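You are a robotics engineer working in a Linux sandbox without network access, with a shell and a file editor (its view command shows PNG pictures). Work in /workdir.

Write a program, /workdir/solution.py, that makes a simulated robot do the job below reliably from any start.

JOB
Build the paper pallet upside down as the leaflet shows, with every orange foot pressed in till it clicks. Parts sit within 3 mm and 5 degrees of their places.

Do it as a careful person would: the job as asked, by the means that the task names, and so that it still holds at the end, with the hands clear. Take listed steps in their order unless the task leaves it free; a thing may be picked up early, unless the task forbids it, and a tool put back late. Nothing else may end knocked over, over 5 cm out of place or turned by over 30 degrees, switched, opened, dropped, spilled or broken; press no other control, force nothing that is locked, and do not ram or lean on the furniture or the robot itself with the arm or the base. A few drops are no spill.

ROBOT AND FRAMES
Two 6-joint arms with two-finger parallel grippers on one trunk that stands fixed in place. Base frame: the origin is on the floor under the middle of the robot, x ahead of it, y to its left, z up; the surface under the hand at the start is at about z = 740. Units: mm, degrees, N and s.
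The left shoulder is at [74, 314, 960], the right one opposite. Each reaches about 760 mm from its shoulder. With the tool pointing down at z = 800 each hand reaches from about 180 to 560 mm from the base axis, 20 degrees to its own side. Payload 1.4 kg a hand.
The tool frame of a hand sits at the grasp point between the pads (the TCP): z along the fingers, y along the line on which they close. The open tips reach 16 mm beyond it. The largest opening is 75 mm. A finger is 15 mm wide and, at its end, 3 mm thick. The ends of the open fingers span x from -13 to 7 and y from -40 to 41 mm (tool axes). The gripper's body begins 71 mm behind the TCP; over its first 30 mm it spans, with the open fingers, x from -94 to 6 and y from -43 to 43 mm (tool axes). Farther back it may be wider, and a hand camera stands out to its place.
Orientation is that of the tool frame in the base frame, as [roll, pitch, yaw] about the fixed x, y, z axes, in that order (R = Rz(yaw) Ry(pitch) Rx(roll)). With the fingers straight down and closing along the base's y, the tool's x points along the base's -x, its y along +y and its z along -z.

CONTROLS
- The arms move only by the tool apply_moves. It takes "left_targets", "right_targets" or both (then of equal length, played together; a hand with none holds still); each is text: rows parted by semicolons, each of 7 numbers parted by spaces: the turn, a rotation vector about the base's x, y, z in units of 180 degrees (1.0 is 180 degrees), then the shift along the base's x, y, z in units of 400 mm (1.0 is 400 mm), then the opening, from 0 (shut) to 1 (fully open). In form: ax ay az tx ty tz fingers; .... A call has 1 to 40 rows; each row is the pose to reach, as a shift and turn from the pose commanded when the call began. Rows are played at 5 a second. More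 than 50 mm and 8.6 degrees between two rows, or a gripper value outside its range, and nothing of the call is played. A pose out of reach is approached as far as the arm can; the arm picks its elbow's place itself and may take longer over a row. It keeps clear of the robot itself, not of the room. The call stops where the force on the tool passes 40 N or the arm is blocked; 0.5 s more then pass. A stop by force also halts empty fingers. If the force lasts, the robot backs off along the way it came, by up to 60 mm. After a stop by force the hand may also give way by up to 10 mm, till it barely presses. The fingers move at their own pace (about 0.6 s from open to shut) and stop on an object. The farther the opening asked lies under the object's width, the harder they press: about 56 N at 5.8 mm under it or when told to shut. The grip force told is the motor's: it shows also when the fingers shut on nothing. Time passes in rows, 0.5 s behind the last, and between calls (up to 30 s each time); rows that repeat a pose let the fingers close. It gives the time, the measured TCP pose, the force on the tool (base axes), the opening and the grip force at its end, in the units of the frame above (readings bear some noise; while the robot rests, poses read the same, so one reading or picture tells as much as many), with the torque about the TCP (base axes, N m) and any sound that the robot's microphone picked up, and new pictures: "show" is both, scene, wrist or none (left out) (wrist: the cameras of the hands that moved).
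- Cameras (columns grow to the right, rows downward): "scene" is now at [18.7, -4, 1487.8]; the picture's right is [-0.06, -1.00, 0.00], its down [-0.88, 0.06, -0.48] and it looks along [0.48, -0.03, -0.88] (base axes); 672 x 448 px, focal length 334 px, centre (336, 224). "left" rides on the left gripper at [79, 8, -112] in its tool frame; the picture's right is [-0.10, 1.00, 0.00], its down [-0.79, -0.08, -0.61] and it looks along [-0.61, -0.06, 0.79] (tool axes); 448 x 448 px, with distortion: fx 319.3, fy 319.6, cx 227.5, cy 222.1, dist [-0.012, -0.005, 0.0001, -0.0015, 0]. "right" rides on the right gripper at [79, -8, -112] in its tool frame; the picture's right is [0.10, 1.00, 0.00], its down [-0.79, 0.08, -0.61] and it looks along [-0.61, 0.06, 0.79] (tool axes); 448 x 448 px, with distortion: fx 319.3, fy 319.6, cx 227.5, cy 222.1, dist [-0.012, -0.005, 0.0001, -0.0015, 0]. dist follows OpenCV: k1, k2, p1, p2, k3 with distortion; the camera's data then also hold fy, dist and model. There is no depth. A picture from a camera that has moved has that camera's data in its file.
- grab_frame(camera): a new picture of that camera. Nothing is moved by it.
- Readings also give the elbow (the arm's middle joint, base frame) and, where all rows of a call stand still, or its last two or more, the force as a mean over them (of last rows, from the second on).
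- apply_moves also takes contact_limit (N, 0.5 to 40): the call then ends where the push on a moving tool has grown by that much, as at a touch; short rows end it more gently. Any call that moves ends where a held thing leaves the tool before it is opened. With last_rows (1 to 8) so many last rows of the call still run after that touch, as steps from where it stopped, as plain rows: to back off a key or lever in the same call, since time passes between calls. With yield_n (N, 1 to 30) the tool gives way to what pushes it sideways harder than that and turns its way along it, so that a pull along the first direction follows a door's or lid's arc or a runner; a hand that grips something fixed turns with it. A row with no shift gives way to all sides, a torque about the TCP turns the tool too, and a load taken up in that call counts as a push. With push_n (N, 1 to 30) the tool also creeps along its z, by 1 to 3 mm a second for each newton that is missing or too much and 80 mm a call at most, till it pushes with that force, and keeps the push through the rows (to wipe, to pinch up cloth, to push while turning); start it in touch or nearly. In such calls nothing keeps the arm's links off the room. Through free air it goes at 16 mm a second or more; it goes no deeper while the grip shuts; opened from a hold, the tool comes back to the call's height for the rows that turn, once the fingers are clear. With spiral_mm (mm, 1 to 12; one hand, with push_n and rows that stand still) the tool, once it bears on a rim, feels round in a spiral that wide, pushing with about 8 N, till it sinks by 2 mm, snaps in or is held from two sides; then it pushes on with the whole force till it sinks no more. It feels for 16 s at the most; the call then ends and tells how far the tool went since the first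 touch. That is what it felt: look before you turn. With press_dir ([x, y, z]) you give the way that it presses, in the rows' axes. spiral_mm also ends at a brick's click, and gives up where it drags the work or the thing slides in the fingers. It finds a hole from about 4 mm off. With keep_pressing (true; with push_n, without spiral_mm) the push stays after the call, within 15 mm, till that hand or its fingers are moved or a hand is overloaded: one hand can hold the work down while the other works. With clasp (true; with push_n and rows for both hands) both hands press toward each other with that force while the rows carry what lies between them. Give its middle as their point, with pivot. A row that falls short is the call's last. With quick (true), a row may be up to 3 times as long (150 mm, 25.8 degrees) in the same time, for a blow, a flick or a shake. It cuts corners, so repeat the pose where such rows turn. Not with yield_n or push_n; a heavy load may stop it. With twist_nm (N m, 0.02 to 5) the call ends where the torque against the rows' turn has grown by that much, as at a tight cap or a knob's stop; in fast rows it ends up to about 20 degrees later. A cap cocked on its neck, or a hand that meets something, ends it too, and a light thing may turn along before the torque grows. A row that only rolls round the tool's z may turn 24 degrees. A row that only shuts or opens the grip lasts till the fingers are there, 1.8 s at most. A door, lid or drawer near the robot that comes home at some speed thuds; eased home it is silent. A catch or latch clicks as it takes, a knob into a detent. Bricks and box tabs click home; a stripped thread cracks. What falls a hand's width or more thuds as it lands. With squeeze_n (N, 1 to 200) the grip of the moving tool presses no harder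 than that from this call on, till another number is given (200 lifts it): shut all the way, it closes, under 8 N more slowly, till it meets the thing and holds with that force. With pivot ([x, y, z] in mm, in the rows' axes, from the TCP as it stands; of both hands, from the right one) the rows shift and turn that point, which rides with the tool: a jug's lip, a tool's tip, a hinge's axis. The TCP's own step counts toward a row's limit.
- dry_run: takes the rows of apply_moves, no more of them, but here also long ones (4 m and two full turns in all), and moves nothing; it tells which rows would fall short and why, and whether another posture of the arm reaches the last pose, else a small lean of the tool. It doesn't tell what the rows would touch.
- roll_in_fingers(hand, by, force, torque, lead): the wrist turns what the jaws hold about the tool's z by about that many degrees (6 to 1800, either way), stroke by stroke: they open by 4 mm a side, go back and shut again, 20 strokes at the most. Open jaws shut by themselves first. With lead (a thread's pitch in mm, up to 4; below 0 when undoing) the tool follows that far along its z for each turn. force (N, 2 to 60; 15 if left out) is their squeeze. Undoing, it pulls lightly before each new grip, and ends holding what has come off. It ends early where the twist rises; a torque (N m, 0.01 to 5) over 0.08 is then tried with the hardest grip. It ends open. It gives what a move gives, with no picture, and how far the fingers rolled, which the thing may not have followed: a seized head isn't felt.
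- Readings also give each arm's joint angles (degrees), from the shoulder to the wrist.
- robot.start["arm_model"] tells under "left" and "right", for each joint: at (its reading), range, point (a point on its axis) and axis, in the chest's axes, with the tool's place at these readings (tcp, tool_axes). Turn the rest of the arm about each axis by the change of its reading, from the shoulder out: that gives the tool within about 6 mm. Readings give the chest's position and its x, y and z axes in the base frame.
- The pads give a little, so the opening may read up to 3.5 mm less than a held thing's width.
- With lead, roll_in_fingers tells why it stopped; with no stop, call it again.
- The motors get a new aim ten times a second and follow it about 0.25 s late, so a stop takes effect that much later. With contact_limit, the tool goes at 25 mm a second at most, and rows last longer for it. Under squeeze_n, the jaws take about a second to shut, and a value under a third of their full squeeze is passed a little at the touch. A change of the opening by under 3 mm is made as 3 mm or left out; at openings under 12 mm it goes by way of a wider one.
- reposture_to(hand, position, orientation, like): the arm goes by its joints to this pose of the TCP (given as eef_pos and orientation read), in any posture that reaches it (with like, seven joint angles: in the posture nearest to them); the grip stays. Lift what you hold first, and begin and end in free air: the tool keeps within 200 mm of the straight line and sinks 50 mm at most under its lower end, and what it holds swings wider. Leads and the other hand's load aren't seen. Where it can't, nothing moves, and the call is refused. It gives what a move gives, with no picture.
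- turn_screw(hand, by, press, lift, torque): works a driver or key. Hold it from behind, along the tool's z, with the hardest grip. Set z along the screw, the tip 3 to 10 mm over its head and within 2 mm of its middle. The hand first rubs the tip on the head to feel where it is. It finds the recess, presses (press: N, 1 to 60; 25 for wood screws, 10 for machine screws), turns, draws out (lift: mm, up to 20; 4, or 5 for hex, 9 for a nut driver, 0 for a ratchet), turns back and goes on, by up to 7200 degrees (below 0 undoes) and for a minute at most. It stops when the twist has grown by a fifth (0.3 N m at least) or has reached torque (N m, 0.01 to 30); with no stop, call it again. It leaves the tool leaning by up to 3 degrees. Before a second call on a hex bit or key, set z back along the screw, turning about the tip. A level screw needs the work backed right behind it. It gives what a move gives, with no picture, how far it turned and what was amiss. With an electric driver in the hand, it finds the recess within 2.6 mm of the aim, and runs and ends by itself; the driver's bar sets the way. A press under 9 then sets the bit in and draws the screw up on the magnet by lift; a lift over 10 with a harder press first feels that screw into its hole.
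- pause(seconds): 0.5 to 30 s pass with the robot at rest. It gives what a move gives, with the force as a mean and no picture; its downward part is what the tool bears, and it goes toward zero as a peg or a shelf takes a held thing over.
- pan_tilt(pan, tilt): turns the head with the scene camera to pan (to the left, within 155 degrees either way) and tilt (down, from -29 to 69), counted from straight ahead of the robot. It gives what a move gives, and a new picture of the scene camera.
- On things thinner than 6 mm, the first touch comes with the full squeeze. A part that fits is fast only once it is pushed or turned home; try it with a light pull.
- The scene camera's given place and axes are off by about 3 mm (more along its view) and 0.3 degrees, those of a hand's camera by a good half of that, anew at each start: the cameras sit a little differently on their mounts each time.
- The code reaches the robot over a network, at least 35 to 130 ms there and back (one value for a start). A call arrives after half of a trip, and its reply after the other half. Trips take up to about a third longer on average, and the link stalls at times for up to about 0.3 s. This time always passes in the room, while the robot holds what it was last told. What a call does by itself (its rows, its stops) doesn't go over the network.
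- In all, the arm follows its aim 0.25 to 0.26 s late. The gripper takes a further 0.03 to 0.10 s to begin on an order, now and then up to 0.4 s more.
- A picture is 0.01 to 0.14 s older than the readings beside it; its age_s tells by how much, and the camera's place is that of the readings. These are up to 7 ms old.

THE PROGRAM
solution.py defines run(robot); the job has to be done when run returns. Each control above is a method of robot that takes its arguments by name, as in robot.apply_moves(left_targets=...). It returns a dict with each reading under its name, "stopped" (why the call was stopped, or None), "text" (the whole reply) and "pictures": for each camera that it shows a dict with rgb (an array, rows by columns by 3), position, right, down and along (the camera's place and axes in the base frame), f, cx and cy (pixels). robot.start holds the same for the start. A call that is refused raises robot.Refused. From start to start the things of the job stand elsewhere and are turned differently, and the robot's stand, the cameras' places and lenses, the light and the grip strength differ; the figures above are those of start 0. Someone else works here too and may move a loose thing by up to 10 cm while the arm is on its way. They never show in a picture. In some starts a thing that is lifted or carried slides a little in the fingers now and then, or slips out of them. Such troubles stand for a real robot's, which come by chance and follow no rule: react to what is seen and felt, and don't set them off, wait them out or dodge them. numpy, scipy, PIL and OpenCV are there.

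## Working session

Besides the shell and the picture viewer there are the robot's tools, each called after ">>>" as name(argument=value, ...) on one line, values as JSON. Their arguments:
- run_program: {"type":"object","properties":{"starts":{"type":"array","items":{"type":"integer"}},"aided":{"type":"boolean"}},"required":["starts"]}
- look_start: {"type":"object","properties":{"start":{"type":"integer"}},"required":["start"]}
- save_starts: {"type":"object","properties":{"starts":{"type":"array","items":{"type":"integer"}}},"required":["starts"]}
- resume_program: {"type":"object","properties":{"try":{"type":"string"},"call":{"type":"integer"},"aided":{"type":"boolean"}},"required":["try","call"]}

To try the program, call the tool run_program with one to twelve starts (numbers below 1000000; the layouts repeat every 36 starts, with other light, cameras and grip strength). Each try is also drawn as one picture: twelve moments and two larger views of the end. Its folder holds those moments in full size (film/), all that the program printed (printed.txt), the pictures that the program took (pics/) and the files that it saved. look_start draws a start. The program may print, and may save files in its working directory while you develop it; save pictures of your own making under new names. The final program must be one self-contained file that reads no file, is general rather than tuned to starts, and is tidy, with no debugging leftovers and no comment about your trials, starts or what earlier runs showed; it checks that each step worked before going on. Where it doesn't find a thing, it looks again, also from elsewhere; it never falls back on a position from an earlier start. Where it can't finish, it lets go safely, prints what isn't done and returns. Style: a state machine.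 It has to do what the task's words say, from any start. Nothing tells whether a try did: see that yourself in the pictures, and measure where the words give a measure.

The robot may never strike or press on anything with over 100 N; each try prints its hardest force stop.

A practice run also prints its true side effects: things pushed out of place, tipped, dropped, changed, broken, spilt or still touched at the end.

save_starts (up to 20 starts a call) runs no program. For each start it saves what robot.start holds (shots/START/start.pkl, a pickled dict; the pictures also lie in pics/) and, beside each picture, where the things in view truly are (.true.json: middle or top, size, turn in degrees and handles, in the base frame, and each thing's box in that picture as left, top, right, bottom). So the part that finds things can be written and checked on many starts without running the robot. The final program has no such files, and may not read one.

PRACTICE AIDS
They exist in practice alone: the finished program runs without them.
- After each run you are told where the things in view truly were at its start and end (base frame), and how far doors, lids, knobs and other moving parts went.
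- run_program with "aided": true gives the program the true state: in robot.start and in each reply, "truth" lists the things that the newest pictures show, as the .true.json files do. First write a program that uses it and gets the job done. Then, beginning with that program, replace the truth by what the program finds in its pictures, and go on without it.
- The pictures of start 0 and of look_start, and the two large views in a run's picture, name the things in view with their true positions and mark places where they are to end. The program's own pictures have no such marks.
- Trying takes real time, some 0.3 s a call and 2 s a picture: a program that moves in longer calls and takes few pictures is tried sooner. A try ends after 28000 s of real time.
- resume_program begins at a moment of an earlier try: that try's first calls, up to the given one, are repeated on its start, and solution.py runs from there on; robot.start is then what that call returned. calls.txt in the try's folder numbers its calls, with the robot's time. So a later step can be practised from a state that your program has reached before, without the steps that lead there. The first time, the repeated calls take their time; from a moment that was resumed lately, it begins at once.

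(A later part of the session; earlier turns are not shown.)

```bash
cd /workdir; cat src/e_plan.py src/f_survey.py
```

```text
# ------------------------------------------------------------------ grasps

DOWN = np.diag([-1.0, 1, -1])
PAD = np.array([-3.0, 0, 1])
FINGER_END = 16.0
ROBOT_BODY = [Part("robot", pose((0, 0, 585)), [(np.array([166.0, 440, 300]), 0.0, False)]),
              Part("robot", pose((0, 0, 1200)), [(np.array([60.0, 60, 400]), 0.0, True)])] + [
              Part("robot", pose(arm_base(side)), [(np.array([55.0, 55, 90]), 0.0, True)]) for side in SIDES]


def finger_rows(width):
    """Slices through a finger, from its tip back: z, least and greatest x, inner and outer y."""
    z = np.array([14.0, 4, -8, -21, -35, -49, -63])
    back = np.interp(z, [-58, -48, -35, -20, 0, 16], [-94, -72, -53, -36, -16, -6])
    return np.c_[z, back, np.full(7, 6.0), np.full(7, width / 2), width / 2 + 4 + 0.3 * (14 - z)]


def hand_balls(side, width):
    """Balls that fill the hand at an opening: x, y, z and radius in the tool's frame."""
    balls = [(x, y, -84, 18) for x in (-80, -56, -32, -8) for y in (-28, 0, 28)]
    balls += [(-44, 0, -125, 38), (-44, 0, -190, 68), (25, 0, -128, 12), (55, 0, -128, 12), (87, 8 * SIDES[side], -123, 20)]
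    for z, back, front, inner, outer in finger_rows(width):
        radius = (outer - inner) / 2
        for x in np.linspace(back + radius, front - radius, 2 if z > 0 else 4):
            balls += [(x, sense * (inner + radius), z, radius) for sense in (-1, 1)]
    return np.array(balls)


def part_balls(part):
    if part.kind == "runner":
        return np.array([(x, y, 0, 11) for x in np.linspace(-142, 142, 15) for y in (-20, 0, 20)])
    return np.array([(0, 0, z, 26) for z in ((-24, 0, 28) if part.kind == "foot" else (-16, 16))])


def clearance(tools, balls, obstacles):
    """For each tool pose, the least gap between its balls and the table or the obstacles, up to 30."""
    points = (tools[:, :3, :3] @ balls[:, :3].T + tools[:, :3, 3:]).transpose(0, 2, 1).reshape(-1, 3)
    radii = np.tile(balls[:, 3], len(tools))
    low, high = points.T - radii - 30, points.T + radii + 30
    gaps = np.minimum(points[:, 2] - TABLE - radii, 30)
    for obstacle in obstacles:
        least, most = obstacle.bounds()
        near = np.flatnonzero((low[0] < most[0]) & (high[0] > least[0]) & (low[1] < most[1]) & (high[1] > least[1])
                              & (low[2] < most[2]))
        gaps[near] = np.minimum(gaps[near], obstacle.distance(points[near]) - radii[near])
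    return gaps.reshape(len(tools), -1).min(axis=1)


class Grasp:
    """A way to hold a part: how far along it, how the hand leans against it, and the width held.

    An awkward grasp may also stop short of the part's middle, or close askew to it.
    With no width, it is a touch with the tips of the shut fingers.
    """

    def __init__(self, along, lean, width, cost=0.0, short=0.0, skew=0.0):
        self.along, self.lean, self.width, self.cost, self.short, self.skew = along, lean, width, cost, short, skew
        self.opening = 72 if skew else min(width + 16, 72) if width else 0
        self.point = PAD + short * UP if width else np.array([-6 * np.sign(lean), 0, FINGER_END])

    def tools(self, part, side):
        """The tool poses that hold the part in this way."""
        turn = rot_y(self.lean) @ DOWN
        if part.kind == "runner":
            tip = FINGER_END * math.cos(math.radians(self.lean)) + 6 * abs(math.sin(math.radians(self.lean)))
            return part.at @ SPINS[[0, len(SPINS) // 2]] @ pose((self.along, 0, tip - 4.5), turn)
        first = UP if abs(part.axis[2]) < 0.8 else part.place - arm_base(side)
        across = unit(np.cross(part.axis, first))
        frame = pose(part.place + part.axis * self.along, np.c_[np.cross(across, part.axis), across, part.axis])
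        return frame @ SPINS @ pose(turn=rot_x(self.skew) @ turn) @ pose(-self.point)


def hole_in_sight(along, lean):
    """Whether the hand's camera sees one of the holes of a runner that is held in this way."""
    holes = (np.array([[-HOLE_OUT, 0, 0], [HOLE_OUT, 0, 0]]) - [along, 0, 0]) @ rot_y(lean) @ DOWN
    angles = np.degrees(np.arctan2(79 - holes[:, 0], 115 + holes[:, 2]))
    return bool(np.any((angles > 7) & (angles < 51)))


SPINS = np.array([pose(turn=rot_z(angle)) for angle in range(0, 360, 12)])
GRASPS = {
    "core": [Grasp(16, lean, 44, 0.004 * abs(lean)) for lean in range(-64, 65, 8)]
            + [Grasp(21, lean, 44, 0.5 + (short / 11) ** 2, short) for lean in (-56, -62, -66, -69) for short in (7, 13, 19)],
    "foot": [Grasp(35, lean, 48, 0.008 * abs(lean)) for lean in range(-84, 85, 6)],
    "runner": [Grasp(along, lean, 58, 0.01 * abs(along)) for along in range(-90, 91, 15) for lean in range(-45, 28, 9)
               if hole_in_sight(along, lean)],
}
PRESSES = [Grasp(FOOT_HALF, lean, 0) for lean in range(-60, 31, 6)]
AWKWARD_GRASPS = {
    "core": [Grasp(along, lean, 44, (short / 11) ** 2, short) for along in (-16, 0, 16, 23) for short in (0, 7, 13, 19)
             for lean in range(-132, 133, 6)],
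    "foot": [Grasp(along, sense * lean, width, (short / 9) ** 2 + (skew / 22) ** 2, short, skew)
             for along, width in ((35, 48), (8, 34), (-20, 34)) for short in (0, 6, 11) for skew in (0, -18, 18, -34, 34)
             for lean in range(24, 157, 12) for sense in (-1, 1)],
    "runner": [Grasp(along, lean, 58, 0.01 * abs(along)) for along in range(-125, 126, 25) for lean in range(-60, 61, 15)],
}


def backed_off(tools, share=1.0):
    """Where the hand waits and looks before it goes in to these poses."""
    out = np.array(tools)
    out[..., :3, 3] += share * (35 * UP - 55 * out[..., :3, 2])
    return out


def raised(tools, by):
    out = np.array(tools)
    out[..., 2, 3] += by
    return out


def reach_costs(arm, tools, width, obstacles):
    """How awkward it is to go to each pose, back off from it and lift from it; infinite if it can't be done."""
    ways = np.array([tools, backed_off(tools, 0.35), backed_off(tools), raised(tools, 70)])
    beyond = overreach(arm.side, arm.calibration.nominal(ways))
    ways[..., :3, 3] -= beyond
    beyond = np.linalg.norm(beyond, axis=-1)
    joints = arm.calibration.joints(ways)
    room = np.minimum(joint_room(joints[0]), joint_room(joints[1:]).min(axis=0) + 2)
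    costs = np.full(len(tools), np.inf)
    fit = np.flatnonzero((room > 3) & (beyond[0] == 0) & (beyond[1] < 4) & (tools[:, 2, 2] < 0.15))
    if len(fit):
        gap = clearance(ways[:3, fit].reshape(-1, 4, 4), hand_balls(arm.side, width), obstacles).reshape(3, -1).min(axis=0)
        lean, stretch = np.arccos(-tools[fit, 2, 2].clip(-1, 1)), joints[0, fit, 2] - FOREARM_BEND - 8
        costs[fit] = (np.where(gap > 0.5, 2.5 * np.exp(-gap.clip(0) / 4), np.inf) + 2 * np.exp(-room[fit] / 8)
                      + 2 * np.exp(-stretch / 10) + 0.6 * lean ** 2 + 0.5 * np.abs(tools[fit, 2, 1]) + tools[fit, 2, 1] ** 2)
    return costs


class Stand:
    """A pose in which a part rests, with the cost and the best tool pose for each arm and grasp there."""

    def __init__(self, part, arms, grasps, obstacles, cost=0.0):
        self.part, self.cost = part, cost
        self.options = [(arm, grasp) for arm in arms for grasp in grasps]
        tools = np.array([grasp.tools(part, arm.side) for arm, grasp in self.options])
        costs = np.empty(tools.shape[:2])
        for arm, opening in {(arm, grasp.opening) for arm, grasp in self.options}:
            these = [(a, grasp.opening) == (arm, opening) for a, grasp in self.options]
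            costs[these] = reach_costs(arm, tools[these].reshape(-1, 4, 4), opening, obstacles).reshape(-1, tools.shape[1])
        self.costs = costs.min(axis=1) + [grasp.cost / 2 for _, grasp in self.options]
        self.tools = tools[np.arange(len(tools)), costs.argmin(axis=1)]


class Transfer:
    """One arm taking a part at one tool pose and putting it down at another."""

    def __init__(self, part, arm, grasp, take, put, cost):
        self.part, self.arm, self.grasp, self.take, self.put, self.cost = part, arm, grasp, take, put, cost
        self.goal = self.slot = None

    @classmethod
    def between(cls, source, target):
        costs = source.costs + target.costs + source.cost + target.cost
        best = int(costs.argmin())
        transfer = cls(source.part, *source.options[best], source.tools[best], target.tools[best], costs[best])
        transfer.goal = target.part.at
        return transfer


def cheapest_route(sources, relays, targets):
    """The cheapest chain of up to three transfers from a source to a target: its cost and its first transfer."""
    onward = {target: 0.0 for target in targets}
    for _ in range(2):
        onward.update({relay: min(Transfer.between(relay, stand).cost + rest for stand, rest in onward.items())
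                       for relay in relays})
    routes = [(Transfer.between(source, stand), rest) for source in sources for stand, rest in onward.items()]
    return min(((first.cost + rest, first) for first, rest in routes), key=lambda route: route[0], default=(np.inf, None))


# ------------------------------------------------------------------ survey

COUNTS = {"deck": 1, "foot": 6, "runner": 3, "core": 6}
FOOT_LYING_TILT, FOOT_LYING_HEIGHT = 84.1, 21.0
LEAFLET_LEAN, LEAFLET_HEIGHT = 23.0, 297.0


def resting_poses(kind, place):
    """The ways in which a part can rest on a level surface at this place, each with how unusual it is."""
    def poses(height, tilt, headings, odd=0.0):
        return [(pose(place + height * UP, rot_z(h) @ rot_y(tilt)), odd) for h in headings]

    if kind == "core":
        return poses(CORE_HALF, 0, [0]) + poses(CORE_RADIUS, 90, range(0, 180, 15), 0.1)
    if kind == "foot":
        return (poses(FOOT_LYING_HEIGHT, FOOT_LYING_TILT, range(0, 360, 12))
                + poses(FOOT_HALF, 0, [0]) + poses(FOOT_HALF, 180, [0], 0.05))
    return poses(SOLIDS[kind][0][0][2], 0, range(0, 180, 3))


def level_grid(middle, half, pitch):
    steps = np.arange(-round(half / pitch), round(half / pitch) + 1) * pitch
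    x, y = np.meshgrid(steps, steps)
    return middle + np.dstack([x, y, 0 * x])


def widened(mask, pixels):
    return cv2.dilate(mask, cv2.getStructuringElement(cv2.MORPH_ELLIPSE, (2 * pixels + 1,) * 2))


def table_outline(view):
    """The corners of the blue table top."""
    near = np.zeros_like(view.free)
    paint(near, view.pixels(np.array([(x, y, TABLE) for x in (140, 1150) for y in (-1000, 1000)])), 1)
    blue = cv2.morphologyEx((view.warmth < -0.1).astype(np.uint8) & near, cv2.MORPH_OPEN, np.ones((4, 4)))
    pieces = cv2.findContours(blue, cv2.RETR_EXTERNAL, cv2.CHAIN_APPROX_SIMPLE)[0]
    pieces = [piece for piece in pieces if cv2.contourArea(piece) > 2500]
    return view.on_level(cv2.convexHull(np.vstack(pieces))[:, 0], TABLE) if pieces else None


def depth_inside(outline, points):
    """How far the points lie inside a convex outline."""
    inward = unit(np.cross(UP, np.roll(outline, 1, axis=0) - outline))
    inward *= np.sign(((outline.mean(axis=0) - outline) * inward).sum(axis=1))[:, None]
    return (points @ inward.T - (outline * inward).sum(axis=1)).min(axis=1)


class Survey:
    """Finds the parts in one picture: outlines are matched with the colours, then fitted to the edges."""

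    def __init__(self, view, outline):
        self.view = view
        self.card = ramp(view.warmth, -0.05, 0.2)
        self.orange = ramp(view.redness, 0.2, 0.5) * widened((view.redness > 0.53).astype(np.uint8), 2)
        rows, columns = np.indices(view.free.shape)[:, ::2, ::2]
        inside = depth_inside(outline, view.on_level(np.c_[columns.ravel(), rows.ravel()], TABLE)) > 0
        self.table = cv2.resize(inside.reshape(rows.shape).astype(np.uint8), view.free.shape[::-1]) & view.free

    def leaflet(self):
        """The leaflet, from the line along which its white margin meets the table."""
        view = self.view
        paper = (view.warmth > -0.08) & (view.warmth < 0.3) & (view.light > np.median(view.light[self.table > 0]) + 0.3)
        paper = cv2.morphologyEx(paper.astype(np.uint8) & self.table, cv2.MORPH_OPEN, np.ones((2, 2)))
        outlines = cv2.findContours(paper, cv2.RETR_EXTERNAL, cv2.CHAIN_APPROX_SIMPLE)[0]
        for hull in sorted(map(cv2.convexHull, outlines), key=cv2.contourArea, reverse=True)[:3]:
            corners = view.on_level(cv2.approxPolyDP(hull, 2.5, True)[:, 0], TABLE)
            sides = [(a, b) for a, b in zip(corners, np.roll(corners, 1, axis=0)) if abs(a[1] - b[1]) > 200]
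            if sides:
                a, b = min(sides, key=lambda side: side[0][0] + side[1][0])
                turn = rot_z(heading(np.cross(b - a, UP) * np.sign(b[1] - a[1]))) @ rot_y(LEAFLET_LEAN)
                half = np.array([20, np.linalg.norm(b - a) / 2 + 15, LEAFLET_HEIGHT / 2 + 5])
                return Part("leaflet", pose((a + b) / 2 + turn @ [16, 0, LEAFLET_HEIGHT / 2], turn), [(half, 0.0, False)])
        return None

    def covered(self, part):
        mask = np.zeros_like(self.view.free)
        for hull in part.hulls():
            paint(mask, self.view.pixels(hull), 1)
        return mask

    def evidence(self, kind, known):
        """Per pixel: 1 where it looks like an unknown part of this kind, -1 where it can't be one."""
        looks = self.orange if kind == "foot" else self.card * (1 - self.orange)
        evidence = (2 * looks - 1 + (self.orange if kind != "foot" else 0)) * self.table
        for part in sorted(known, key=lambda part: part.kind != "deck"):
            covered = widened(self.covered(part), 1) > 0
            if part.kind == "deck" and kind != "foot" and covered.any():
                evidence[covered] = self._against_deck(kind, part, covered)[covered]
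            elif part.kind == kind or kind != "foot":
                evidence[covered] = -0.15
            elif part.kind == "leaflet":
                evidence[covered] = np.minimum(evidence[covered], 0.05)
        return evidence.astype(np.float32)

    def _against_deck(self, kind, deck, covered):
        view = self.view
        duller = ramp(np.median(view.redness[covered]) - view.redness, 0.02, 0.09)
        lighter = view.light - np.median(view.light[covered])
        looks = duller * (ramp(lighter, 0.0, 0.2) if kind == "runner" else ramp(-lighter, 0.05, 0.3))
        evidence = 1.8 * looks - 0.8
        marks = np.zeros_like(view.free)
        for x in COLUMNS:
            for y in (-HOLE_OUT, HOLE_OUT):
                paint(marks, view.pixels(carry(deck.at, circle(np.array([x, y, DECK_HALF[2]]), 27, 12, 0)[:, :3])), 1)
        top = np.zeros_like(view.free)
        paint(top, view.pixels(deck.hulls()[0][1::2]), 1)
        return np.where((marks > 0) | (cv2.erode(top, np.ones((3, 3))) == 0), -0.1, evidence)

    def matches(self, kind, evidence, place):
        """Resting parts near this place whose outlines cover the evidence well, each with how well."""
        view, half = self.view, SOLIDS[kind][0][0]
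        size = np.linalg.norm(half) + 45
        pitch, level = size / 45, place + half.min() * UP
        patch = view.sample(evidence, view.pixels(level_grid(level, size + 0.8 * np.linalg.norm(half) + 15, pitch)))
        found = []
        for at, odd in resting_poses(kind, place):
            shape = np.zeros((91, 91), np.float32)
            for hull in Part(kind, at).hulls():
                cast = view.eye + (hull - view.eye) * ((level[2] - view.eye[2]) / (hull[:, 2:] - view.eye[2]))
                paint(shape, (cast - level)[:, :2] / pitch + 45, 1)
            inner = cv2.matchTemplate(patch, shape, cv2.TM_CCORR)
            around = cv2.matchTemplate(patch, widened(shape, 2) - shape, cv2.TM_CCORR)
            _, top, _, spot = cv2.minMaxLoc(inner - 0.6 * around)
            shift = (np.array(spot) - (len(inner) - 1) / 2) * pitch
            found.append((top * (1 - odd), Part(kind, shifted(at, np.r_[shift, 0])), inner[spot[::-1]] / shape.sum() - odd))
        return [match[1:] for match in sorted(found, key=lambda match: -match[0])[:6 if kind == "foot" else 3]]

    def likeliest(self, kind, evidence, place, known):
        """The part near this place that suits colours and edges best, and how well, up to 1."""
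        best = (None, 0.0)
        for part, cover in self.matches(kind, evidence, place):
            if cover > 0.3:
                slack = 10 if kind in ("deck", "runner") else 4
                fit = Fit(self.view, [part], [Freedom.level([part], slack, 5)], known).refine((4, 3, 2))
                best = max(best, (part, 0.6 * fit.share(part) + 0.4 * cover), key=lambda match: match[1])
        return best

    def find(self, kind, known):
        """The likeliest part of this kind besides the known things, or None."""
        view, evidence = self.view, self.evidence(kind, known)
        thickness = cv2.distanceTransform((cv2.GaussianBlur(evidence, (0, 0), 1.2) > 0.1).astype(np.uint8), cv2.DIST_L2, 3)
        best = (None, 0.5)
        for _ in range(10):
            _, thickest, _, seed = cv2.minMaxLoc(thickness)
            if thickest < 2 or best[1] > 0.8:
                break
            place, higher = (view.on_level([seed], level + 22)[0] - 22 * UP for level in (TABLE, TABLE + 2 * DECK_HALF[2]))
            if any(part.kind == "deck" and part.distance(higher - 5 * UP) < 0 for part in known):
                place = higher
            best = max(best, self.likeliest(kind, evidence, place, known), key=lambda match: match[1])
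            cv2.circle(thickness, seed, int(1.5 * thickest) + 4, 0, -1)
        self.last = best[1]  #DEV
        return best[0]
```

```bash
cd /workdir; cat src/g_pallet.py src/h_planner.py; cat dev/x0.py dev/x1.py dev/e6.py dev/lib.py dev/p2.py dev/sheet.py
```

```text
# ------------------------------------------------------------------ pallet

STEPS = ("core", "runner", "foot")
HOLES = [(x, y) for x in COLUMNS for y in (-HOLE_OUT, HOLE_OUT)]
CORE_SEAT = DECK_HALF[2] - RECESS_DEPTH + CORE_HALF
RUNNER_SEAT = CORE_SEAT + CORE_HALF - RUNNER_BORE_DEPTH + RUNNER_HALF[2]
FOOT_SEAT = RUNNER_SEAT + RUNNER_HALF[2] - FLANGE_UNDER
LET_GO = {"core": 0.0, "runner": 0.0, "foot": 38.0}
FIRST_TOUCH = {"core": RECESS_DEPTH, "runner": RUNNER_BORE_DEPTH, "foot": FOOT_HALF + FLANGE_UNDER - LET_GO["foot"]}


class Slot:
    """A place of the finished pallet, and the part that fills it."""

    def __init__(self, kind, deck, on_deck):
        self.kind, self.deck, self.on_deck = kind, deck, on_deck
        self.part, self.clicked, self.presses = None, False, 0

    @property
    def at(self):
        return self.deck.at @ self.on_deck

    @property
    def release(self):
        """The pose in which the hand lets the part go."""
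        return raised(self.at, LET_GO[self.kind])

    def fill(self, part):
        self.part, self.clicked, self.presses = part, False, 0


def pallet_slots(deck):
    return ([Slot("core", deck, pose((x, y, CORE_SEAT))) for x, y in HOLES]
            + [Slot("runner", deck, pose((x, 0, RUNNER_SEAT), rot_z(90))) for x in COLUMNS]
            + [Slot("foot", deck, pose((x, y, FOOT_SEAT))) for x, y in HOLES])


def nearest_pose(part, at):
    """Of the poses that look just like `at`, the one nearest to the part's own."""
    if part.kind in ("deck", "runner"):
        return at if at[:3, 0] @ part.at[:3, 0] > 0 else at @ pose(turn=rot_z(180))
    return pose(at[:3, 3], swing(part.axis, at[:3, 2]) @ part.at[:3, :3])


class World:
    """What is known of the table: its outline, the leaflet, the deck, the parts and the pallet's slots."""

    def __init__(self):
        self.outline = self.leaflet = self.deck = None
        self.parts, self.slots = [], []
        self.scene_error = np.eye(4)

    @property
    def things(self):
        return [thing for thing in (self.deck, self.leaflet) if thing] + self.parts

    def seated(self):
        return [slot.part for slot in self.slots if slot.part]

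    def loose(self, kind=None):
        return [part for part in self.parts if part not in self.seated() and kind in (None, part.kind)]

    def missing(self, kind):
        return COUNTS[kind] - sum(part.kind == kind for part in self.parts)

    def forget(self, part):
        self.parts.remove(part)
        for slot in self.slots:
            if slot.part is part:
                slot.fill(None)

    def discover(self, view):
        """Finds table, leaflet and deck in a picture of the scene camera, and how that camera sits."""
        self.outline = table_outline(view)
        if self.outline is None:
            return False
        survey = Survey(view, self.outline)
        self.leaflet = survey.leaflet()
        self.deck = survey.find("deck", self.things)
        if self.deck:
            given = view.camera
            mount = Freedom(None, view.eye, np.diag([2.5, 2.5, 4, 0.25, 0.25, 0.25]))
            Fit(view, [self.deck], [mount, Freedom.level([self.deck], 20, 2)]).refine((3, 2, 2))
            self.scene_error, view.camera = inverse(given) @ view.camera, given
            self.slots = pallet_slots(self.deck)
        return self.deck is not None

    def follow_deck(self, survey):
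        """Notices if the deck has been moved; tells whether it was found."""
        deck, riders = Part("deck", self.deck.at), self.seated()
        fit = Fit(survey.view, [deck], [Freedom.level([deck], 4, 1.5)], self.parts).refine((4, 3, 2, 2))
        if fit.share(deck) < 0.55:
            deck = survey.find("deck", [thing for thing in self.things if thing not in [self.deck] + riders])
            if deck is None:
                return False
        motion = nearest_pose(self.deck, deck.at) @ inverse(self.deck.at)
        corners = self.deck.hulls()[0]
        say("deck", np.abs(carry(motion, corners) - corners).max(), fit.share(fit.parts[0]))  #DEV
        if np.abs(carry(motion, corners) - corners).max() > 1.5:
            for thing in [self.deck] + riders:
                thing.at = motion @ thing.at
        return True

    def follow_parts(self, view):
        """Fits the known parts to a picture, and forgets those that aren't where they were."""
        for part in self.loose() + self.seated():
            at, seated = part.at, part in self.seated()
            fit = Fit(view, [part], [Freedom.level([part], 1.5 if seated else 4, 4)], self.things).refine((3, 2, 2))
            if seated:
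                part.at = at
            if fit.contradicts(part) if seated else fit.share(part) < 0.6:
                say("lost", part.kind, at[:3, 3], seated, fit.shown, fit.matched)  #DEV
                self.forget(part)

    def seek_parts(self, survey):
        for kind in ("foot", "runner", "core"):
            while self.missing(kind):
                part = survey.find(kind, self.things)
                if part is None:
                    break
                say("found", part.kind, part.place, part.axis, round(survey.last, 2))  #DEV
                self.parts.append(part)

    def update(self, view):
        """Brings all up to date from a picture of the scene camera; tells whether the deck was found."""
        if self.deck is None and not self.discover(view):
            return False
        view.camera = view.camera @ self.scene_error
        survey = Survey(view, self.outline)
        if not self.follow_deck(survey):
            return False
        self.follow_parts(view)
        self.seek_parts(survey)
        return True


# ---------------------------------------------------------------- planning

RELAY_COST = 0.9
DECK_SHIFT = 40.0


class Planner:
    """Chooses the next transfer: straight to a slot, by way of a free spot, or to get at a part."""

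    def __init__(self, arms, world):
        self.arms, self.world = arms, world
        self.fetched = []

    def stand(self, part, things, cost=0.0, grasps=None):
        obstacles = [thing for thing in things if thing is not part] + ROBOT_BODY
        return Stand(part, self.arms, grasps or GRASPS[part.kind], obstacles, cost)

    def target(self, slot, things):
        """The stand in a slot. A foot is held so that the camera sees its end and the hole."""
        stand = self.stand(Part(slot.kind, slot.release), things)
        if slot.kind == "foot":
            stand.costs += [np.inf if not -57 < grasp.lean < 15 else 0.04 * max(grasp.lean + 6, 0) for _, grasp in stand.options]
        return stand

    def free_spots(self, things, room):
        """Spots of the table with this much room round them, the roomiest of each patch, with their room."""
        spots = []
        for corner in [np.array([x, y, TABLE]) for x in (300, 440, 580) for y in range(-600, 601, 150)]:
            patch = level_grid(corner, 70, 14).reshape(-1, 3)
            gaps = np.min([thing.distance(patch + 15 * UP) for thing in things + ROBOT_BODY], axis=0)
            gaps = np.minimum(gaps, depth_inside(self.world.outline, patch) - 30)
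            best = (np.minimum(gaps, room + 40) - 0.05 * np.linalg.norm(patch - corner, axis=1)).argmax()
            if gaps[best] > room:
                spots.append((patch[best], gaps[best]))
        return spots

    def relays(self, kind):
        """Stands in which the part is upright and can be taken afresh, also by the other arm."""
        deck, things = self.world.deck, self.world.things
        height = {"core": CORE_HALF, "runner": RUNNER_HALF[2], "foot": FOOT_HALF}[kind]
        lanes = [(a + b) / 2 for a, b in zip(COLUMNS, COLUMNS[1:])]
        poses = [(deck.at @ pose((x, y, DECK_HALF[2] + height), rot_z(90)), 0.3 * (kind == "foot"))
                 for x in lanes for y in ((0,) if kind == "runner" else (-90, 0, 90))]
        if kind != "runner":
            poses += [(pose(spot + height * UP), 0.3 * math.exp((50 - gap) / 20))
                      for spot, gap in self.free_spots(things, 50) if abs(spot[1]) < 520]
        others = [thing for thing in things if thing is not deck]
        return [self.stand(Part(kind, at), things, RELAY_COST + cost) for at, cost in poses
                if clearance(raised(at, 15)[None], part_balls(Part(kind, at)), others)[0] > 12]

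    def route(self, parts, slots):
        """The cost and the first transfer of the best route from one of these parts to one of these slots."""
        things = self.world.things
        targets = [self.target(slot, things) for slot in slots]
        if slots[0].kind == "runner":
            targets = [max(targets, key=lambda target: target.costs.min() - 0.001 * target.part.place[1])]
        sources = [self.stand(part, things, part.failures) for part in parts]
        sources = [source for source in sources if np.isfinite(source.costs).any()]
        cost, first = cheapest_route(sources, [], targets)
        if sources and cost > 2 * RELAY_COST + 1:
            cost, first = cheapest_route(sources, self.relays(slots[0].kind), targets)
        if first:
            first.slot = next((slot for slot in slots if np.allclose(slot.release, first.goal)), None)
        return cost, first

    def fetch(self, part, things, away_from=None):
        """The transfer that sets the part down, lying or standing as it does, where it is easy to take; or None."""
        others = [thing for thing in things if thing is not part]
        stand = Stand(part, self.arms, AWKWARD_GRASPS[part.kind], things + ROBOT_BODY)
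        spots = self.free_spots(others, 60 if part.kind == "runner" else 48)
        spots = [(spot, gap) for spot, gap in spots if away_from is None or np.linalg.norm(spot - away_from) > 200]
        if not spots:
            return None
        turns = [rot_z(turn) @ part.at[:3, :3] for turn in range(0, 360, 20)]
        goals = np.array([pose(spot + (part.place[2] - part.bottom) * UP, turn) for spot, _ in spots for turn in turns])
        room = np.repeat([math.exp((48 - gap) / 20) for _, gap in spots], len(turns))
        room[clearance(raised(goals, 8), part_balls(part), others) < 0] = np.inf
        best = None
        for option in [option for option in np.argsort(stand.costs)[:12] if np.isfinite(stand.costs[option])]:
            (arm, grasp), take = stand.options[option], stand.tools[option]
            puts, out = goals @ inverse(part.at) @ take, (goals[:, :3, 3] - arm_base(arm.side))[:, :2]
            handy = ((np.linalg.norm(out, axis=1) - 400) / 130) ** 2 + 0.4 * (1 + (unit(out) * goals[:, :2, 2]).sum(axis=1))
            costs = stand.costs[option] + 0.5 * reach_costs(arm, puts, grasp.opening, others + ROBOT_BODY) + room + handy
            if costs.min() < (best.cost if best else np.inf):
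                best = Transfer(part, arm, grasp, take, puts[costs.argmin()], costs.min())
                best.goal = goals[costs.argmin()]
        return best

    def ways_to_fetch(self, part):
        """Costs and transfers that bring a part within easy reach, or clear a neighbour out of its way."""
        things, fetch = self.world.things, self.fetch(part, self.world.things)
        again = 2.5 * self.fetched.count(part) + part.failures
        ways = [(fetch.cost + again, fetch)] if fetch else []
        if not fetch or fetch.cost + again > 4:
            others = [other for other in self.world.loose() if 0 < np.linalg.norm(other.place - part.place) < 230]
            for other in sorted(others, key=lambda other: np.linalg.norm(other.place - part.place))[:3]:
                fetch = self.fetch(other, things, part.place)
                if fetch:
                    freed = self.fetch(part, [thing for thing in things if thing is not other])
                    own = 0.5 * fetch.cost + 2.5 * self.fetched.count(other) + other.failures
                    ways.append((own + again + (freed.cost if freed else 12), fetch))
        return ways

    def walled_in(self):
        """The loose feet that would be much harder to take once cores and runners stand on the deck."""
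        world = self.world
        fixed = [thing for thing in world.things if thing.kind not in STEPS] + ROBOT_BODY
        built = [Part(slot.kind, slot.at) for slot in world.slots]

        def cost(foot, obstacles):
            return min(Stand(foot, self.arms, AWKWARD_GRASPS["foot"], obstacles + [foot]).costs.min(), 20)

        return [foot for foot in world.loose("foot") if world.deck.distance(foot.place) < 130 and foot not in self.fetched
                and cost(foot, fixed + built) > max(cost(foot, fixed) + 0.7, 1.8)]

    def next_transfer(self, slots):
        """What to move next so that one of these slots gets filled, or None."""
        ways = [] if self.world.seated() else [way for foot in self.walled_in() for way in self.ways_to_fetch(foot)]
        ways = [way for way in ways if way[0] < 10]
        if not ways:
            parts = self.world.loose(slots[0].kind)
            ways = [self.route(parts, slots)]
            if ways[0][0] > 6.5:
                ways += [(cost + 3.5, fetch) for part in parts for cost, fetch in self.ways_to_fetch(part)]
        cost, best = min(ways, key=lambda way: way[0])
        return best if np.isfinite(cost) else None

    def hardest_slot(self, deck):
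        """The cost of the hardest slot with the deck lying so."""
        things, worst = [deck] + [thing for thing in self.world.things if thing.kind == "leaflet"], 0.0
        for slot in pallet_slots(deck):
            worst = max(worst, min(self.target(slot, things).costs.min(), 20))
            things.append(Part(slot.kind, slot.at))
        return worst

    def deck_shift(self):
        """If a slot is hardly within reach: the pull at one of the deck's holes that helps most; else None."""
        deck = self.world.deck
        others = [thing for thing in self.world.things if thing is not deck] + ROBOT_BODY
        least, best = self.hardest_slot(deck) - 0.7, None
        for x, y in HOLES if least > 1.6 else ():
            way = unit(deck.at[:3, :3] @ [x, y, 0])
            moved = Part("deck", shifted(deck.at, DECK_SHIFT * way))
            crowding = sum(2.0 for other in self.world.parts if min(moved.distance(hull).min() for hull in other.hulls()) < 3)
            if min(other.distance(moved.hulls()[0]).min() for other in others if other.kind not in STEPS) < 5:
                continue
            cost = self.hardest_slot(moved) + crowding
            hole = Part("foot", deck.at @ pose((x, y, -FOOT_HALF - 3)))
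            stand = Stand(hole, self.arms, [grasp for grasp in PRESSES if abs(grasp.lean) < 20], others)
            option = stand.costs.argmin()
            if cost < least and np.isfinite(stand.costs[option]):
                hook = stand.tools[option]
                least, best = cost, Transfer(deck, *stand.options[option], hook, shifted(hook, (DECK_SHIFT + 11) * way), cost)
        return best

    def press(self, slot):
        """The arm and the tool pose with which to press a foot, or None."""
        stand = self.stand(slot.part, self.world.things, grasps=PRESSES)
        option = stand.costs.argmin()
        return (stand.options[option][0], stand.tools[option]) if np.isfinite(stand.costs[option]) else None

import pickle,time
np.set_printoptions(precision=2,suppress=True,linewidth=160)
DOWN=np.diag([-1.,1,-1]); PARK=np.array([-75,0,95,85,90,-30.])
GRIP=np.array([(0,448),(0,322),(85,240),(132,178),(152,178),(160,205),(157,360),(222,358),(230,320),(314,315),(300,195),(304,162),(320,162),(360,205),(448,265),(448,448)])
LOG=open('log.txt','w')
def say(*a): print(*a,file=LOG,flush=True)
class Link:
    def __init__(s,robot):
        s.robot=robot; s.reply=robot.start; s.arms={}; s.n=0; s.pics=[]; s.log=[]
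        for h in SIDES: s.arms[h]=Arm(s,h)
        s.base=set(robot.start)
    def call(s,name,**kw):
        r=getattr(s.robot,name)(**kw); s.n+=1
        s.log.append((name,kw,{k:v for k,v in r.items() if k!='pictures'}))
        ex={k:v for k,v in r.items() if k not in s.base and 'allow' not in k}
        ex={k:v for k,v in ex.items() if 'mean force' not in k and k!='taken'}
        if r['stopped'] or ex: say('   call',s.n,name,{k:v for k,v in kw.items() if 'targets' not in k},r['stopped'],ex)
        if 'left_eef_pos' in r:
            s.reply=r
            for a in s.arms.values(): a.refresh()
        return r
    def shot(s,cam,tag):
        r=s.call('grab_frame',camera=cam); a=s.arms.get(cam)
        s.pics.append(dict(tag=tag,cam=cam,pic=r['pictures'][cam],truth=r.get('truth'),n=s.n,tool=a and a.tool,read=a and a.read_pose(),width=a and a.width))
        s.truth=r.get('truth'); return r['pictures'][cam]
    def save(s): pickle.dump((s.pics,s.log),open('pics.pkl','wb'))
def wrist(link,a,tag):
    v=View(link.shot(a.side,tag)); mount=inverse(a.read_pose())@v.camera; v.camera=a.tool@mount
    g=GRIP.copy()
    if a.side=='right': g[:,0]=455-g[:,0]; g[g[:,0]<10,0]=0
    cv2.fillPoly(v.free,[g.astype(np.int32)],0)
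    return v,mount
def look(link,a,parts,free,tag,screens=()):
    v,mount=wrist(link,a,tag); cam=Freedom(None,a.tool[:3,3],np.linalg.cholesky(a.calibration.doubt(a.q,a.way)).T); T0=a.tool
    f=Fit(v,parts,[cam]+free,screens).search().refine()
    say('look',tag,f.shown,f.matched,twist_between(T0,v.camera@inverse(mount)))
    if f.share(parts[0])>.5: a.calibration.learn(a.q,a.way,v.camera@inverse(mount),f.covariance(cam))
    return f
def from_truth(T):
    out=[]
    for t in T:
        k=t['name'][7:]
        if k=='deck': out.append(Part(k,pose(t['centre'],rot_z(t['yaw']))))
        if k=='runner': out.append(Part(k,pose(t['centre'],rot_z(t['yaw']+90))))
        if k in('core','foot'): out.append(Part(k,pose(t['centre'],rot_z(t['yaw'])@rot_x(-t['tilt']))))
    return out
def begin(robot,hands=SIDES):
    link=Link(robot)
    for a in link.arms.values(): a.aim_known=True; a.swing_to(PARK)
    link.call('pan_tilt',pan=0,tilt=58); link.shot('scene','start'); W=from_truth(link.truth); deck=[p for p in W if p.kind=='deck'][0]
    for h in hands:
        a=link.arms[h]; s=SIDES[h]
        for d,yaw,pit in(((-100,s*80,220),-20*s,0),((-50,s*150,190),-70*s,10),((-40,s*60,150),10*s,0)):
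            a.swing_to(a.calibration.joints(pose(deck.place+d,rot_z(yaw)@rot_y(pit)@DOWN))); look(link,a,[deck],[],'cal')
        if len(hands)>1: a.swing_to(PARK)
    return link,W,deck
def near(W,kind,xy): return min([p for p in W if p.kind==kind],key=lambda p:np.linalg.norm(p.place[:2]-xy))
def tell(link,tag,kind,xy,cam='left'):
    link.shot(cam,tag); T=[t for t in link.truth if t['name']=='pallet '+kind]
    t=min(T,key=lambda t:np.linalg.norm(np.array(t['centre'][:2])-xy[:2])) if T else None
    a=link.arms[cam]; say(tag,t and (t['centre'],t['yaw'],t['tilt']),'tool',a.tool[:3,3],'w',a.width,'F',a.force,link.reply[cam+'_grasp_force'],'t',link.reply['time'])
def hand_mask(v,a):
    T=a.tool
    for s in (-1,1):
        pts=[(x,s*y,z) for z,b,f,i,o in finger_rows(a.width) for x in (b,f+1) for y in (i-1,o+1)]+[(x,s*(a.width/2+y),18) for x in(-7,7) for y in (-1,4)]
        cv2.fillConvexPoly(v.free,cv2.convexHull(v.pixels(carry(T,pts)).round().astype(np.int32)),0)
    pts=[(x,y,z) for x in (-96,8) for y in(-62,62) for z in(-62,-90)]
    cv2.fillConvexPoly(v.free,cv2.convexHull(v.pixels(carry(T,pts)).round().astype(np.int32)),0)
def wrist(link,a,tag):
    v=View(link.shot(a.side,tag)); mount=inverse(a.read_pose())@v.camera; v.camera=a.tool@mount
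    hand_mask(v,a); return v,mount
def see(link,a,W,free,tag,search=True):
    v,mount=wrist(link,a,tag); T0=a.tool
    cam=Freedom(None,T0[:3,3],np.linalg.cholesky(a.calibration.doubt(a.q,a.way)).T)
    parts=[p for p in W if p is not a.held]
    moving=[p for p in parts if p.kind!='deck' and np.linalg.norm(p.place-T0[:3,3])<260]
    f=Fit(v,[p for p in parts if p.kind=='deck']+moving,[cam]+[Freedom.level([p],3 if p in free else 1,4 if p.kind=='foot' else 1) for p in moving],[a.held] if a.held else [])
    if a.held: a.held.at=T0@a.hold
    f.refine((10,6,4,3,2,2))
    a.calibration.learn(a.q,a.way,v.camera@inverse(mount),f.covariance(cam))
    say('see',tag,f.shown,f.matched,twist_between(T0,a.tool))
    if a.held:
        T=a.tool; v.camera=T@mount; a.held.at=H0=T@a.hold; R=T[:3,:3]
        tw=[np.r_[R[:,i]*s,0,0,0] for i,s in enumerate((2,1.5,2))]+[np.r_[0,0,0,R[:,i]*s] for i,s in enumerate((.7,2,.7))]
        g=Fit(v,[a.held],[Freedom([a.held],T[:3,3],tw)]).refine((10,6,4,3,2,2)); a.hold=inverse(T)@a.held.at
        say('   held',g.shown,g.matched,g.amounts*[2,1.5,2,.7,2,.7],np.sqrt(np.diag(g.doubt))*[2,1.5,2,.7,2,.7])
def travel(a,goal,W):
    obst=[p for p in W if p is not a.held]+ROBOT_BODY; balls=hand_balls(a.side,a.width)
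    if a.held:
        b=part_balls(a.held); balls=np.vstack([balls,np.c_[carry(a.hold,b[:,:3]),b[:,3]]])
    for up in range(0,240,30):
        ends=[shifted(T,UP*max(0,min(a.tool[2,3],goal[2,3])+up-T[2,3])) for T in (a.tool,goal)]
        qa,qb=[a.calibration.joints(T) for T in ends]
        if np.isnan(qa+qb).any(): continue
        g=clearance(np.array([a.calibration.tool(qa+(qb-qa)*k) for k in np.linspace(0,1,25)]),balls,obst)
        if g.min()>min(15,g[0]-1,g[-1]-1) and g.min()>3 and g[3:-3].min()>12: break
    else: say('NO WAY')
    path=a.line(ends[0],30)+[qb]+a.line(goal,20,ends[1])
    d=a.follow(path,3)
    if d: a.learn_lag(*d)
def lag(link,a,tag):
    r=link.reply; link.stiff.append((a.side,a.aim.copy(),a.q.copy(),a.force,np.array(r[a.side+'_wrist_torque'])))
    say(tag,'tool',a.tool[:3,3],'F',a.force,'lag',a.aim-a.q)
def transfer(link,W,part,goal,arms,off=(0,0,0),hover=25,sink=2):
    obst=[p for p in W if p is not part]+ROBOT_BODY
    t=Transfer(arms,Stand(part.kind,part.at,obst),Stand(part.kind,goal,obst)); say('plan',part.kind,t.cost)
    a=t.arm; say(a.side,t.grasp.along,t.grasp.lean,a.calibration.joints(t.take),a.calibration.joints(t.put))
    a.opening=t.grasp.opening/75; travel(a,backed_off(t.take),W)
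    rel=inverse(part.at)@t.take; see(link,a,W,[part],'pick')
    a.glide(backed_off(part.at@rel,.35)); see(link,a,W,[part],'pick2'); G=part.at@rel
    a.glide(G,8); a.settle(G,within=1.2); a.grip(0,6,squeeze_n=25); tell(link,'gripped',part.kind,part.place,a.side)
    a.held=part; a.hold=inverse(a.tool)@part.at
    a.glide(raised(a.tool,70)); see(link,a,W,[],'lifted')
    travel(a,raised(t.put,hover+35),W); see(link,a,W,[],'high')
    def aim():
        at=t.put@a.hold
        if part.kind=='runner': at=goal if goal[:3,0]@at[:3,0]>0 else goal@pose(turn=rot_z(180))
        else: at=pose(goal[:3,3],swing(at[:3,2],goal[:3,2])@at[:3,:3])
        return shifted(at@inverse(a.hold),off)
    a.glide(raised(aim(),hover)); see(link,a,W,[],'hover')
    point=carry(a.hold,(0,0,{'core':-30,'foot':-41,'runner':0}[part.kind]))
    a.settle(raised(aim(),hover-5),point,.7); say('miss',twist_between(a.tool@a.hold,aim()@a.hold)); tell(link,'hover',part.kind,goal[:3,3],a.side)
    a.follow(a.line(raised(aim(),-sink),3),2); lag(link,a,'down'); say('miss',twist_between(a.tool@a.hold,aim()@a.hold)); tell(link,'down',part.kind,goal[:3,3],a.side)
    a.grip(t.grasp.opening,4); a.held=None; part.at=aim()@a.hold; tell(link,'released',part.kind,goal[:3,3],a.side)
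    a.glide(backed_off(a.tool)); see(link,a,W,[part],'placed'); say('seen at',part.place,'goal',goal[:3,3]); tell(link,'left',part.kind,goal[:3,3],a.side)
    return a
def park(a,W):
    travel(a,a.calibration.tool(PARK),W)
def fix_feet(link,W):
    v=View(link.pics[0]['pic'])
    for p in W:
        if p.kind=='foot' and abs(p.axis[2])<.5:
            c=[]
            for h in range(0,360,15):
                q=p.moved(pose(p.place,rot_z(h)@rot_y(84.3))); f=Fit(v,[q],[Freedom.level([q],4,8)]).refine((3,2,2)); c.append((f.count(q),h,q.at))
            p.at=pose(p.place,max(c)[2][:3,:3])
def run(robot):
    link,W,deck=begin(robot); L,R=link.arms['left'],link.arms['right']; link.stiff=[]
    try:
        fix_feet(link,W)
        hole=lambda c,s,z: deck.at@pose((c,s*110,z))
        transfer(link,W,near(W,'core',(332,405)),hole(0,-1,30),[L])
        transfer(link,W,near(W,'core',(446,451)),hole(0,1,30),[L],off=(0,3,0))
        park(L,W)
        transfer(link,W,near(W,'runner',(413,-300)),deck.at@pose((0,0,60),rot_z(90)),[R],hover=28,sink=4)
        park(R,W)
        link.shot('scene','runner'); say([t for t in link.truth if abs(t['centre'][1]+41)<30])
        for xy,s in (((411,313),-1),((369,208),1)):
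            foot=near(W,'foot',xy)
            transfer(link,W,foot,hole(0,s,68+41-40),[L],hover=55,sink=0)
            T=[t for t in link.truth if t['name']=='pallet foot']; t=min(T,key=lambda t:np.linalg.norm(np.array(t['centre'][:2])-foot.place[:2]))
            foot.at=pose(np.r_[hole(0,s,0)[:2,3],t['centre'][2]]); top=foot.place+[0,0,41]
            Rr=rot_z(heading(top-arm_base('left')))@rot_y(0 if s<0 else -22)@DOWN; P=pose(top,Rr)@pose((0,0,-16))
            L.opening=0; travel(L,raised(P,40),W); see(link,L,W,[],'press'); L.glide(raised(P,8)); L.settle(raised(P,4)); lag(link,L,'above')
            q0=L.q.copy(); J=np.array([twist_between(forward('left',q0),forward('left',q0+np.eye(6)[i]*.01))[:3]/.01 for i in range(6)])
            L.follow(L.line(raised(P,-4),3),2); lag(link,L,'touch'); base=L.aim.copy()
            for F in (3,6,9,12,15,18,22,26,30):
                tau=(J*57.3/1000)@np.array([0,0,-F]); dq=np.degrees(tau/np.array([80,80,80,40,40,40]))
                L.play([base+dq]*3); lag(link,L,'F%d'%F); tell(link,'F%d'%F,'foot',foot.place)
                if np.linalg.norm(L.force)>33 or not L.aim_known: break
            L.play([base]*2); L.glide(raised(P,60)); tell(link,'pressed','foot',foot.place)
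        park(L,W); link.shot('scene','end'); say([t for t in link.truth if abs(t['centre'][1]+41)<30])
    finally: link.save(); pickle.dump(link.stiff,open('stiff.pkl','wb'))
import glob,pickle,sys,json
for f in sorted(glob.glob('/workdir/src/*.py')): exec(compile(open(f).read(),f,'exec'))
np.set_printoptions(precision=2,suppress=True,linewidth=160)
VERB=False
def say(*a):
    if VERB: print(*a)
exec(open('/workdir/dev/lib.py').read()); import time
D=pickle.load(open('data/worlds.pkl','rb')); SC=pickle.load(open('data/scenes.pkl','rb'))
class A:
    def __init__(s,side): s.side=side; s.calibration=Calibration(side)
arms=[A('left'),A('right')]
def world(s):
    W=[Part(*p) for p in D[s][0]]
    for p in W[1:]:
        t=min([t for t in SC[s]['truth'] if p.kind in t['name']],key=lambda t:np.linalg.norm(p.place-t['centre'])); p.at[:2,3]=t['centre'][:2]
    w=World(); w.leaflet,w.deck,w.parts,w.outline=W[0],W[1],W[2:],D[s][1]; w.slots=pallet_slots(w.deck); return w
for s in [int(a) for a in sys.argv[1:] if a.isdigit()]:
    t0=time.time(); w=world(s); P=Planner(arms,w); out=['h%.1f'%P.hardest_slot(w.deck)]
    t=P.deck_shift()
    if t:
        d=unit(t.put[:3,3]-t.take[:3,3])*DECK_SHIFT; w.deck.at=shifted(w.deck.at,d); out.append('SHIFT%s %.1f'%(d[:2].round(),t.cost))
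    for n in range(32):
        free=[x for x in w.slots if x.part is None]
        if not free: break
        free=[x for x in free if x.kind==free[0].kind]
        t=P.next_transfer(free)
        if not t: out.append('STUCK %s %s'%(free[0].kind,[(*p.place[:2].round().tolist(),round(heading(p.axis))) for p in w.loose(free[0].kind)])); break
        g=t.grasp; fetch=g not in GRASPS[t.part.kind]
        if fetch: P.fetched.append(t.part); out.append('[%d:%s%s(%d,%d)a%dl%ds%dk%d:%.1f]'%(n,t.part.kind[0],t.arm.side[0].upper(),*t.part.place[:2],g.along,g.lean,g.short,g.skew,t.cost) if t.cost>2.3 or n<6 else '+')
        elif t.cost>3.9 or t.part.kind!='foot' and (t.cost>1.9 or not t.slot): out.append('%s%s%d%s:%.1f'%(t.part.kind[0],t.arm.side[0].upper(),g.lean,'' if t.slot else '^',t.cost))
        t.part.at=t.slot.at if t.slot else t.goal
        if t.slot:
            t.slot.part=t.part
            if t.slot.kind=='foot' and not P.press(t.slot): out.append('NOPRESS')
    print(s,'%.0fs'%(time.time()-t0),n,' '.join(out),flush=True)
import sys,pickle,cv2,numpy as np
P,_=pickle.load(open(sys.argv[1]+'/pics.pkl','rb'))
idx=[]
for t in sys.argv[2].split(','):
    a=t.split('-'); idx+=list(range(int(a[0]),int(a[-1])+1))
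sc=float(sys.argv[3]) if len(sys.argv)>3 else .75
ims=[]
for i in idx:
    if i>=len(P): continue
    p=P[i]; im=p['pic']['rgb'][:,:,::-1]
    if p['cam']=='scene': im=cv2.resize(im[20:320,170:470],(448,448))
    im=(255*(im/255)**.75).astype(np.uint8)
    im=cv2.resize(im,None,fx=sc,fy=sc,interpolation=cv2.INTER_AREA if sc<1 else cv2.INTER_CUBIC).copy(); cv2.putText(im,f"{i} {p['tag']}",(4,im.shape[0]-8),0,.55,(0,255,255),1); ims.append(im)
n=min(len(ims),int(1800/ims[0].shape[1]))
while len(ims)%n: ims.append(ims[0]*0)
cv2.imwrite('/workdir/dev/a.png',np.vstack([np.hstack(ims[i:i+n]) for i in range(0,len(ims),n)]))
```

View /workdir/start0/pics/000_scene.png

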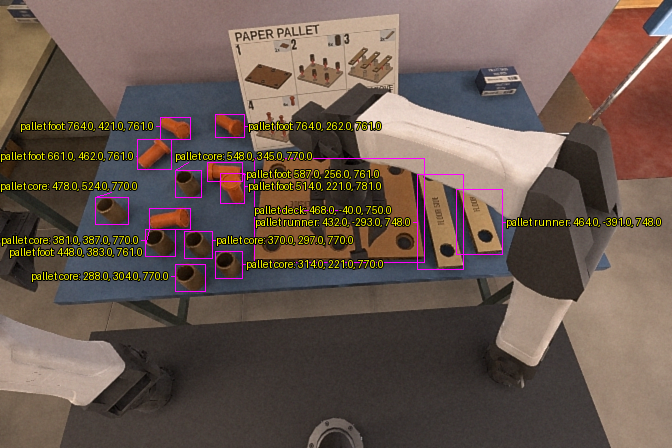

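```bash
cd /workdir; ls runs; ls runs/010* runs/011* ; for d in runs/*; do if [ -f $d/log.txt ]; then echo $d $(wc -l < $d/log.txt); fi; done; cat dev/mont.py
```

```text
002_start1
004_start6
005_start13
005_start6
005_start9
006_start6
007_start6
008_start6
009_start36
009_start37
009_start38
009_start39
009_start40
009_start41
009_start42
009_start43
009_start44
009_start45
009_start46
009_start47
010_start48
010_start49
010_start50
010_start51
010_start52
010_start53
010_start54
010_start55
010_start56
010_start57
010_start58
010_start59
011_start60
011_start61
011_start62
011_start63
011_start64
011_start65
011_start66
011_start67
011_start68
011_start69
011_start70
011_start71
012_start6
013_start6
014_start6
014_start9
runs/010_start48:
calls.txt
film
film.png
log.txt
pics
pics.pkl
printed.txt
solution.py

runs/010_start49:
calls.txt
film
film.png
log.txt
pics
pics.pkl
printed.txt
solution.py

runs/010_start50:
calls.txt
film
film.png
log.txt
pics
pics.pkl
printed.txt
solution.py

runs/010_start51:
calls.txt
film
film.png
log.txt
pics
pics.pkl
printed.txt
solution.py

runs/010_start52:
calls.txt
film
film.png
log.txt
pics
pics.pkl
printed.txt
solution.py

runs/010_start53:
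calls.txt
film
film.png
log.txt
pics
pics.pkl
printed.txt
solution.py

runs/010_start54:
calls.txt
film
film.png
log.txt
pics
pics.pkl
printed.txt
solution.py

runs/010_start55:
calls.txt
film
film.png
log.txt
pics
pics.pkl
printed.txt
solution.py

runs/010_start56:
calls.txt
film
film.png
log.txt
pics
pics.pkl
printed.txt
solution.py

runs/010_start57:
calls.txt
film
film.png
log.txt
pics
pics.pkl
printed.txt
solution.py

runs/010_start58:
calls.txt
film
film.png
log.txt
pics
pics.pkl
printed.txt
solution.py

runs/010_start59:
calls.txt
film
film.png
log.txt
pics
pics.pkl
printed.txt
solution.py

runs/011_start60:
calls.txt
film
film.png
log.txt
pics
pics.pkl
printed.txt
solution.py

runs/011_start61:
calls.txt
film
film.png
log.txt
pics
pics.pkl
printed.txt
solution.py

runs/011_start62:
calls.txt
film
film.png
log.txt
pics
pics.pkl
printed.txt
solution.py

runs/011_start63:
calls.txt
film
film.png
log.txt
pics
pics.pkl
printed.txt
solution.py

runs/011_start64:
calls.txt
film
film.png
log.txt
pics
pics.pkl
printed.txt
solution.py

runs/011_start65:
calls.txt
film
film.png
log.txt
pics
pics.pkl
printed.txt
solution.py

runs/011_start66:
calls.txt
film
film.png
log.txt
pics
pics.pkl
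printed.txt
solution.py

runs/011_start67:
calls.txt
film
film.png
log.txt
pics
pics.pkl
printed.txt
solution.py

runs/011_start68:
calls.txt
film
film.png
log.txt
pics
pics.pkl
printed.txt
solution.py

runs/011_start69:
calls.txt
film
film.png
log.txt
pics
pics.pkl
printed.txt
solution.py

runs/011_start70:
calls.txt
film
film.png
log.txt
pics
pics.pkl
printed.txt
solution.py

runs/011_start71:
calls.txt
film
film.png
log.txt
pics
pics.pkl
printed.txt
solution.py
runs/006_start6 1
runs/007_start6 26
runs/008_start6 45
runs/009_start36 0
runs/009_start37 0
runs/009_start38 0
runs/009_start39 0
runs/009_start40 0
runs/009_start41 0
runs/009_start42 0
runs/009_start43 0
runs/009_start44 0
runs/009_start45 0
runs/009_start46 0
runs/009_start47 0
runs/010_start48 0
runs/010_start49 0
runs/010_start50 0
runs/010_start51 0
runs/010_start52 0
runs/010_start53 0
runs/010_start54 0
runs/010_start55 0
runs/010_start56 0
runs/010_start57 0
runs/010_start58 0
runs/010_start59 0
runs/011_start60 0
runs/011_start61 0
runs/011_start62 0
runs/011_start63 0
runs/011_start64 0
runs/011_start65 0
runs/011_start66 0
runs/011_start67 0
runs/011_start68 0
runs/011_start69 0
runs/011_start70 0
runs/011_start71 0
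runs/012_start6 132
runs/013_start6 0
runs/014_start6 18
runs/014_start9 18
import cv2,numpy as np,pickle,json
for k in range(3):
    ims=[]
    for s in range(12*k,12*k+12):
        st=pickle.load(open(f'shots/{s}/start.pkl','rb'))
        im=st['pictures']['scene']['rgb'][0:330,30:650,::-1].copy()
        cv2.putText(im,str(s),(5,25),0,0.8,(0,255,255),2)
        ims.append(im)
    cv2.imwrite(f'dev/m{k}.png',np.vstack([np.hstack(ims[i:i+3]) for i in range(0,12,3)]))
for s in range(36):
    th={}
    for c in ['scene','left','right']:
        for t in json.load(open(f'shots/{s}/pics/000_{c}.true.json'))['things']:
            th[(t['name'],tuple(t['centre']))]=t
    print('==',s)
    for n in ['pallet deck','pallet runner','pallet core','pallet foot']:
        print('  ',n[7:],' '.join('(%d,%d,%d'%tuple(t['centre'])+(' y%d t%d)'%(t['yaw'],t['tilt']) if n!='pallet core' or t['tilt'] else ')') for k,t in th.items() if k[0]==n))
    o=[t for k,t in th.items() if not k[0].startswith('pallet')]
    if o: print(o)
```

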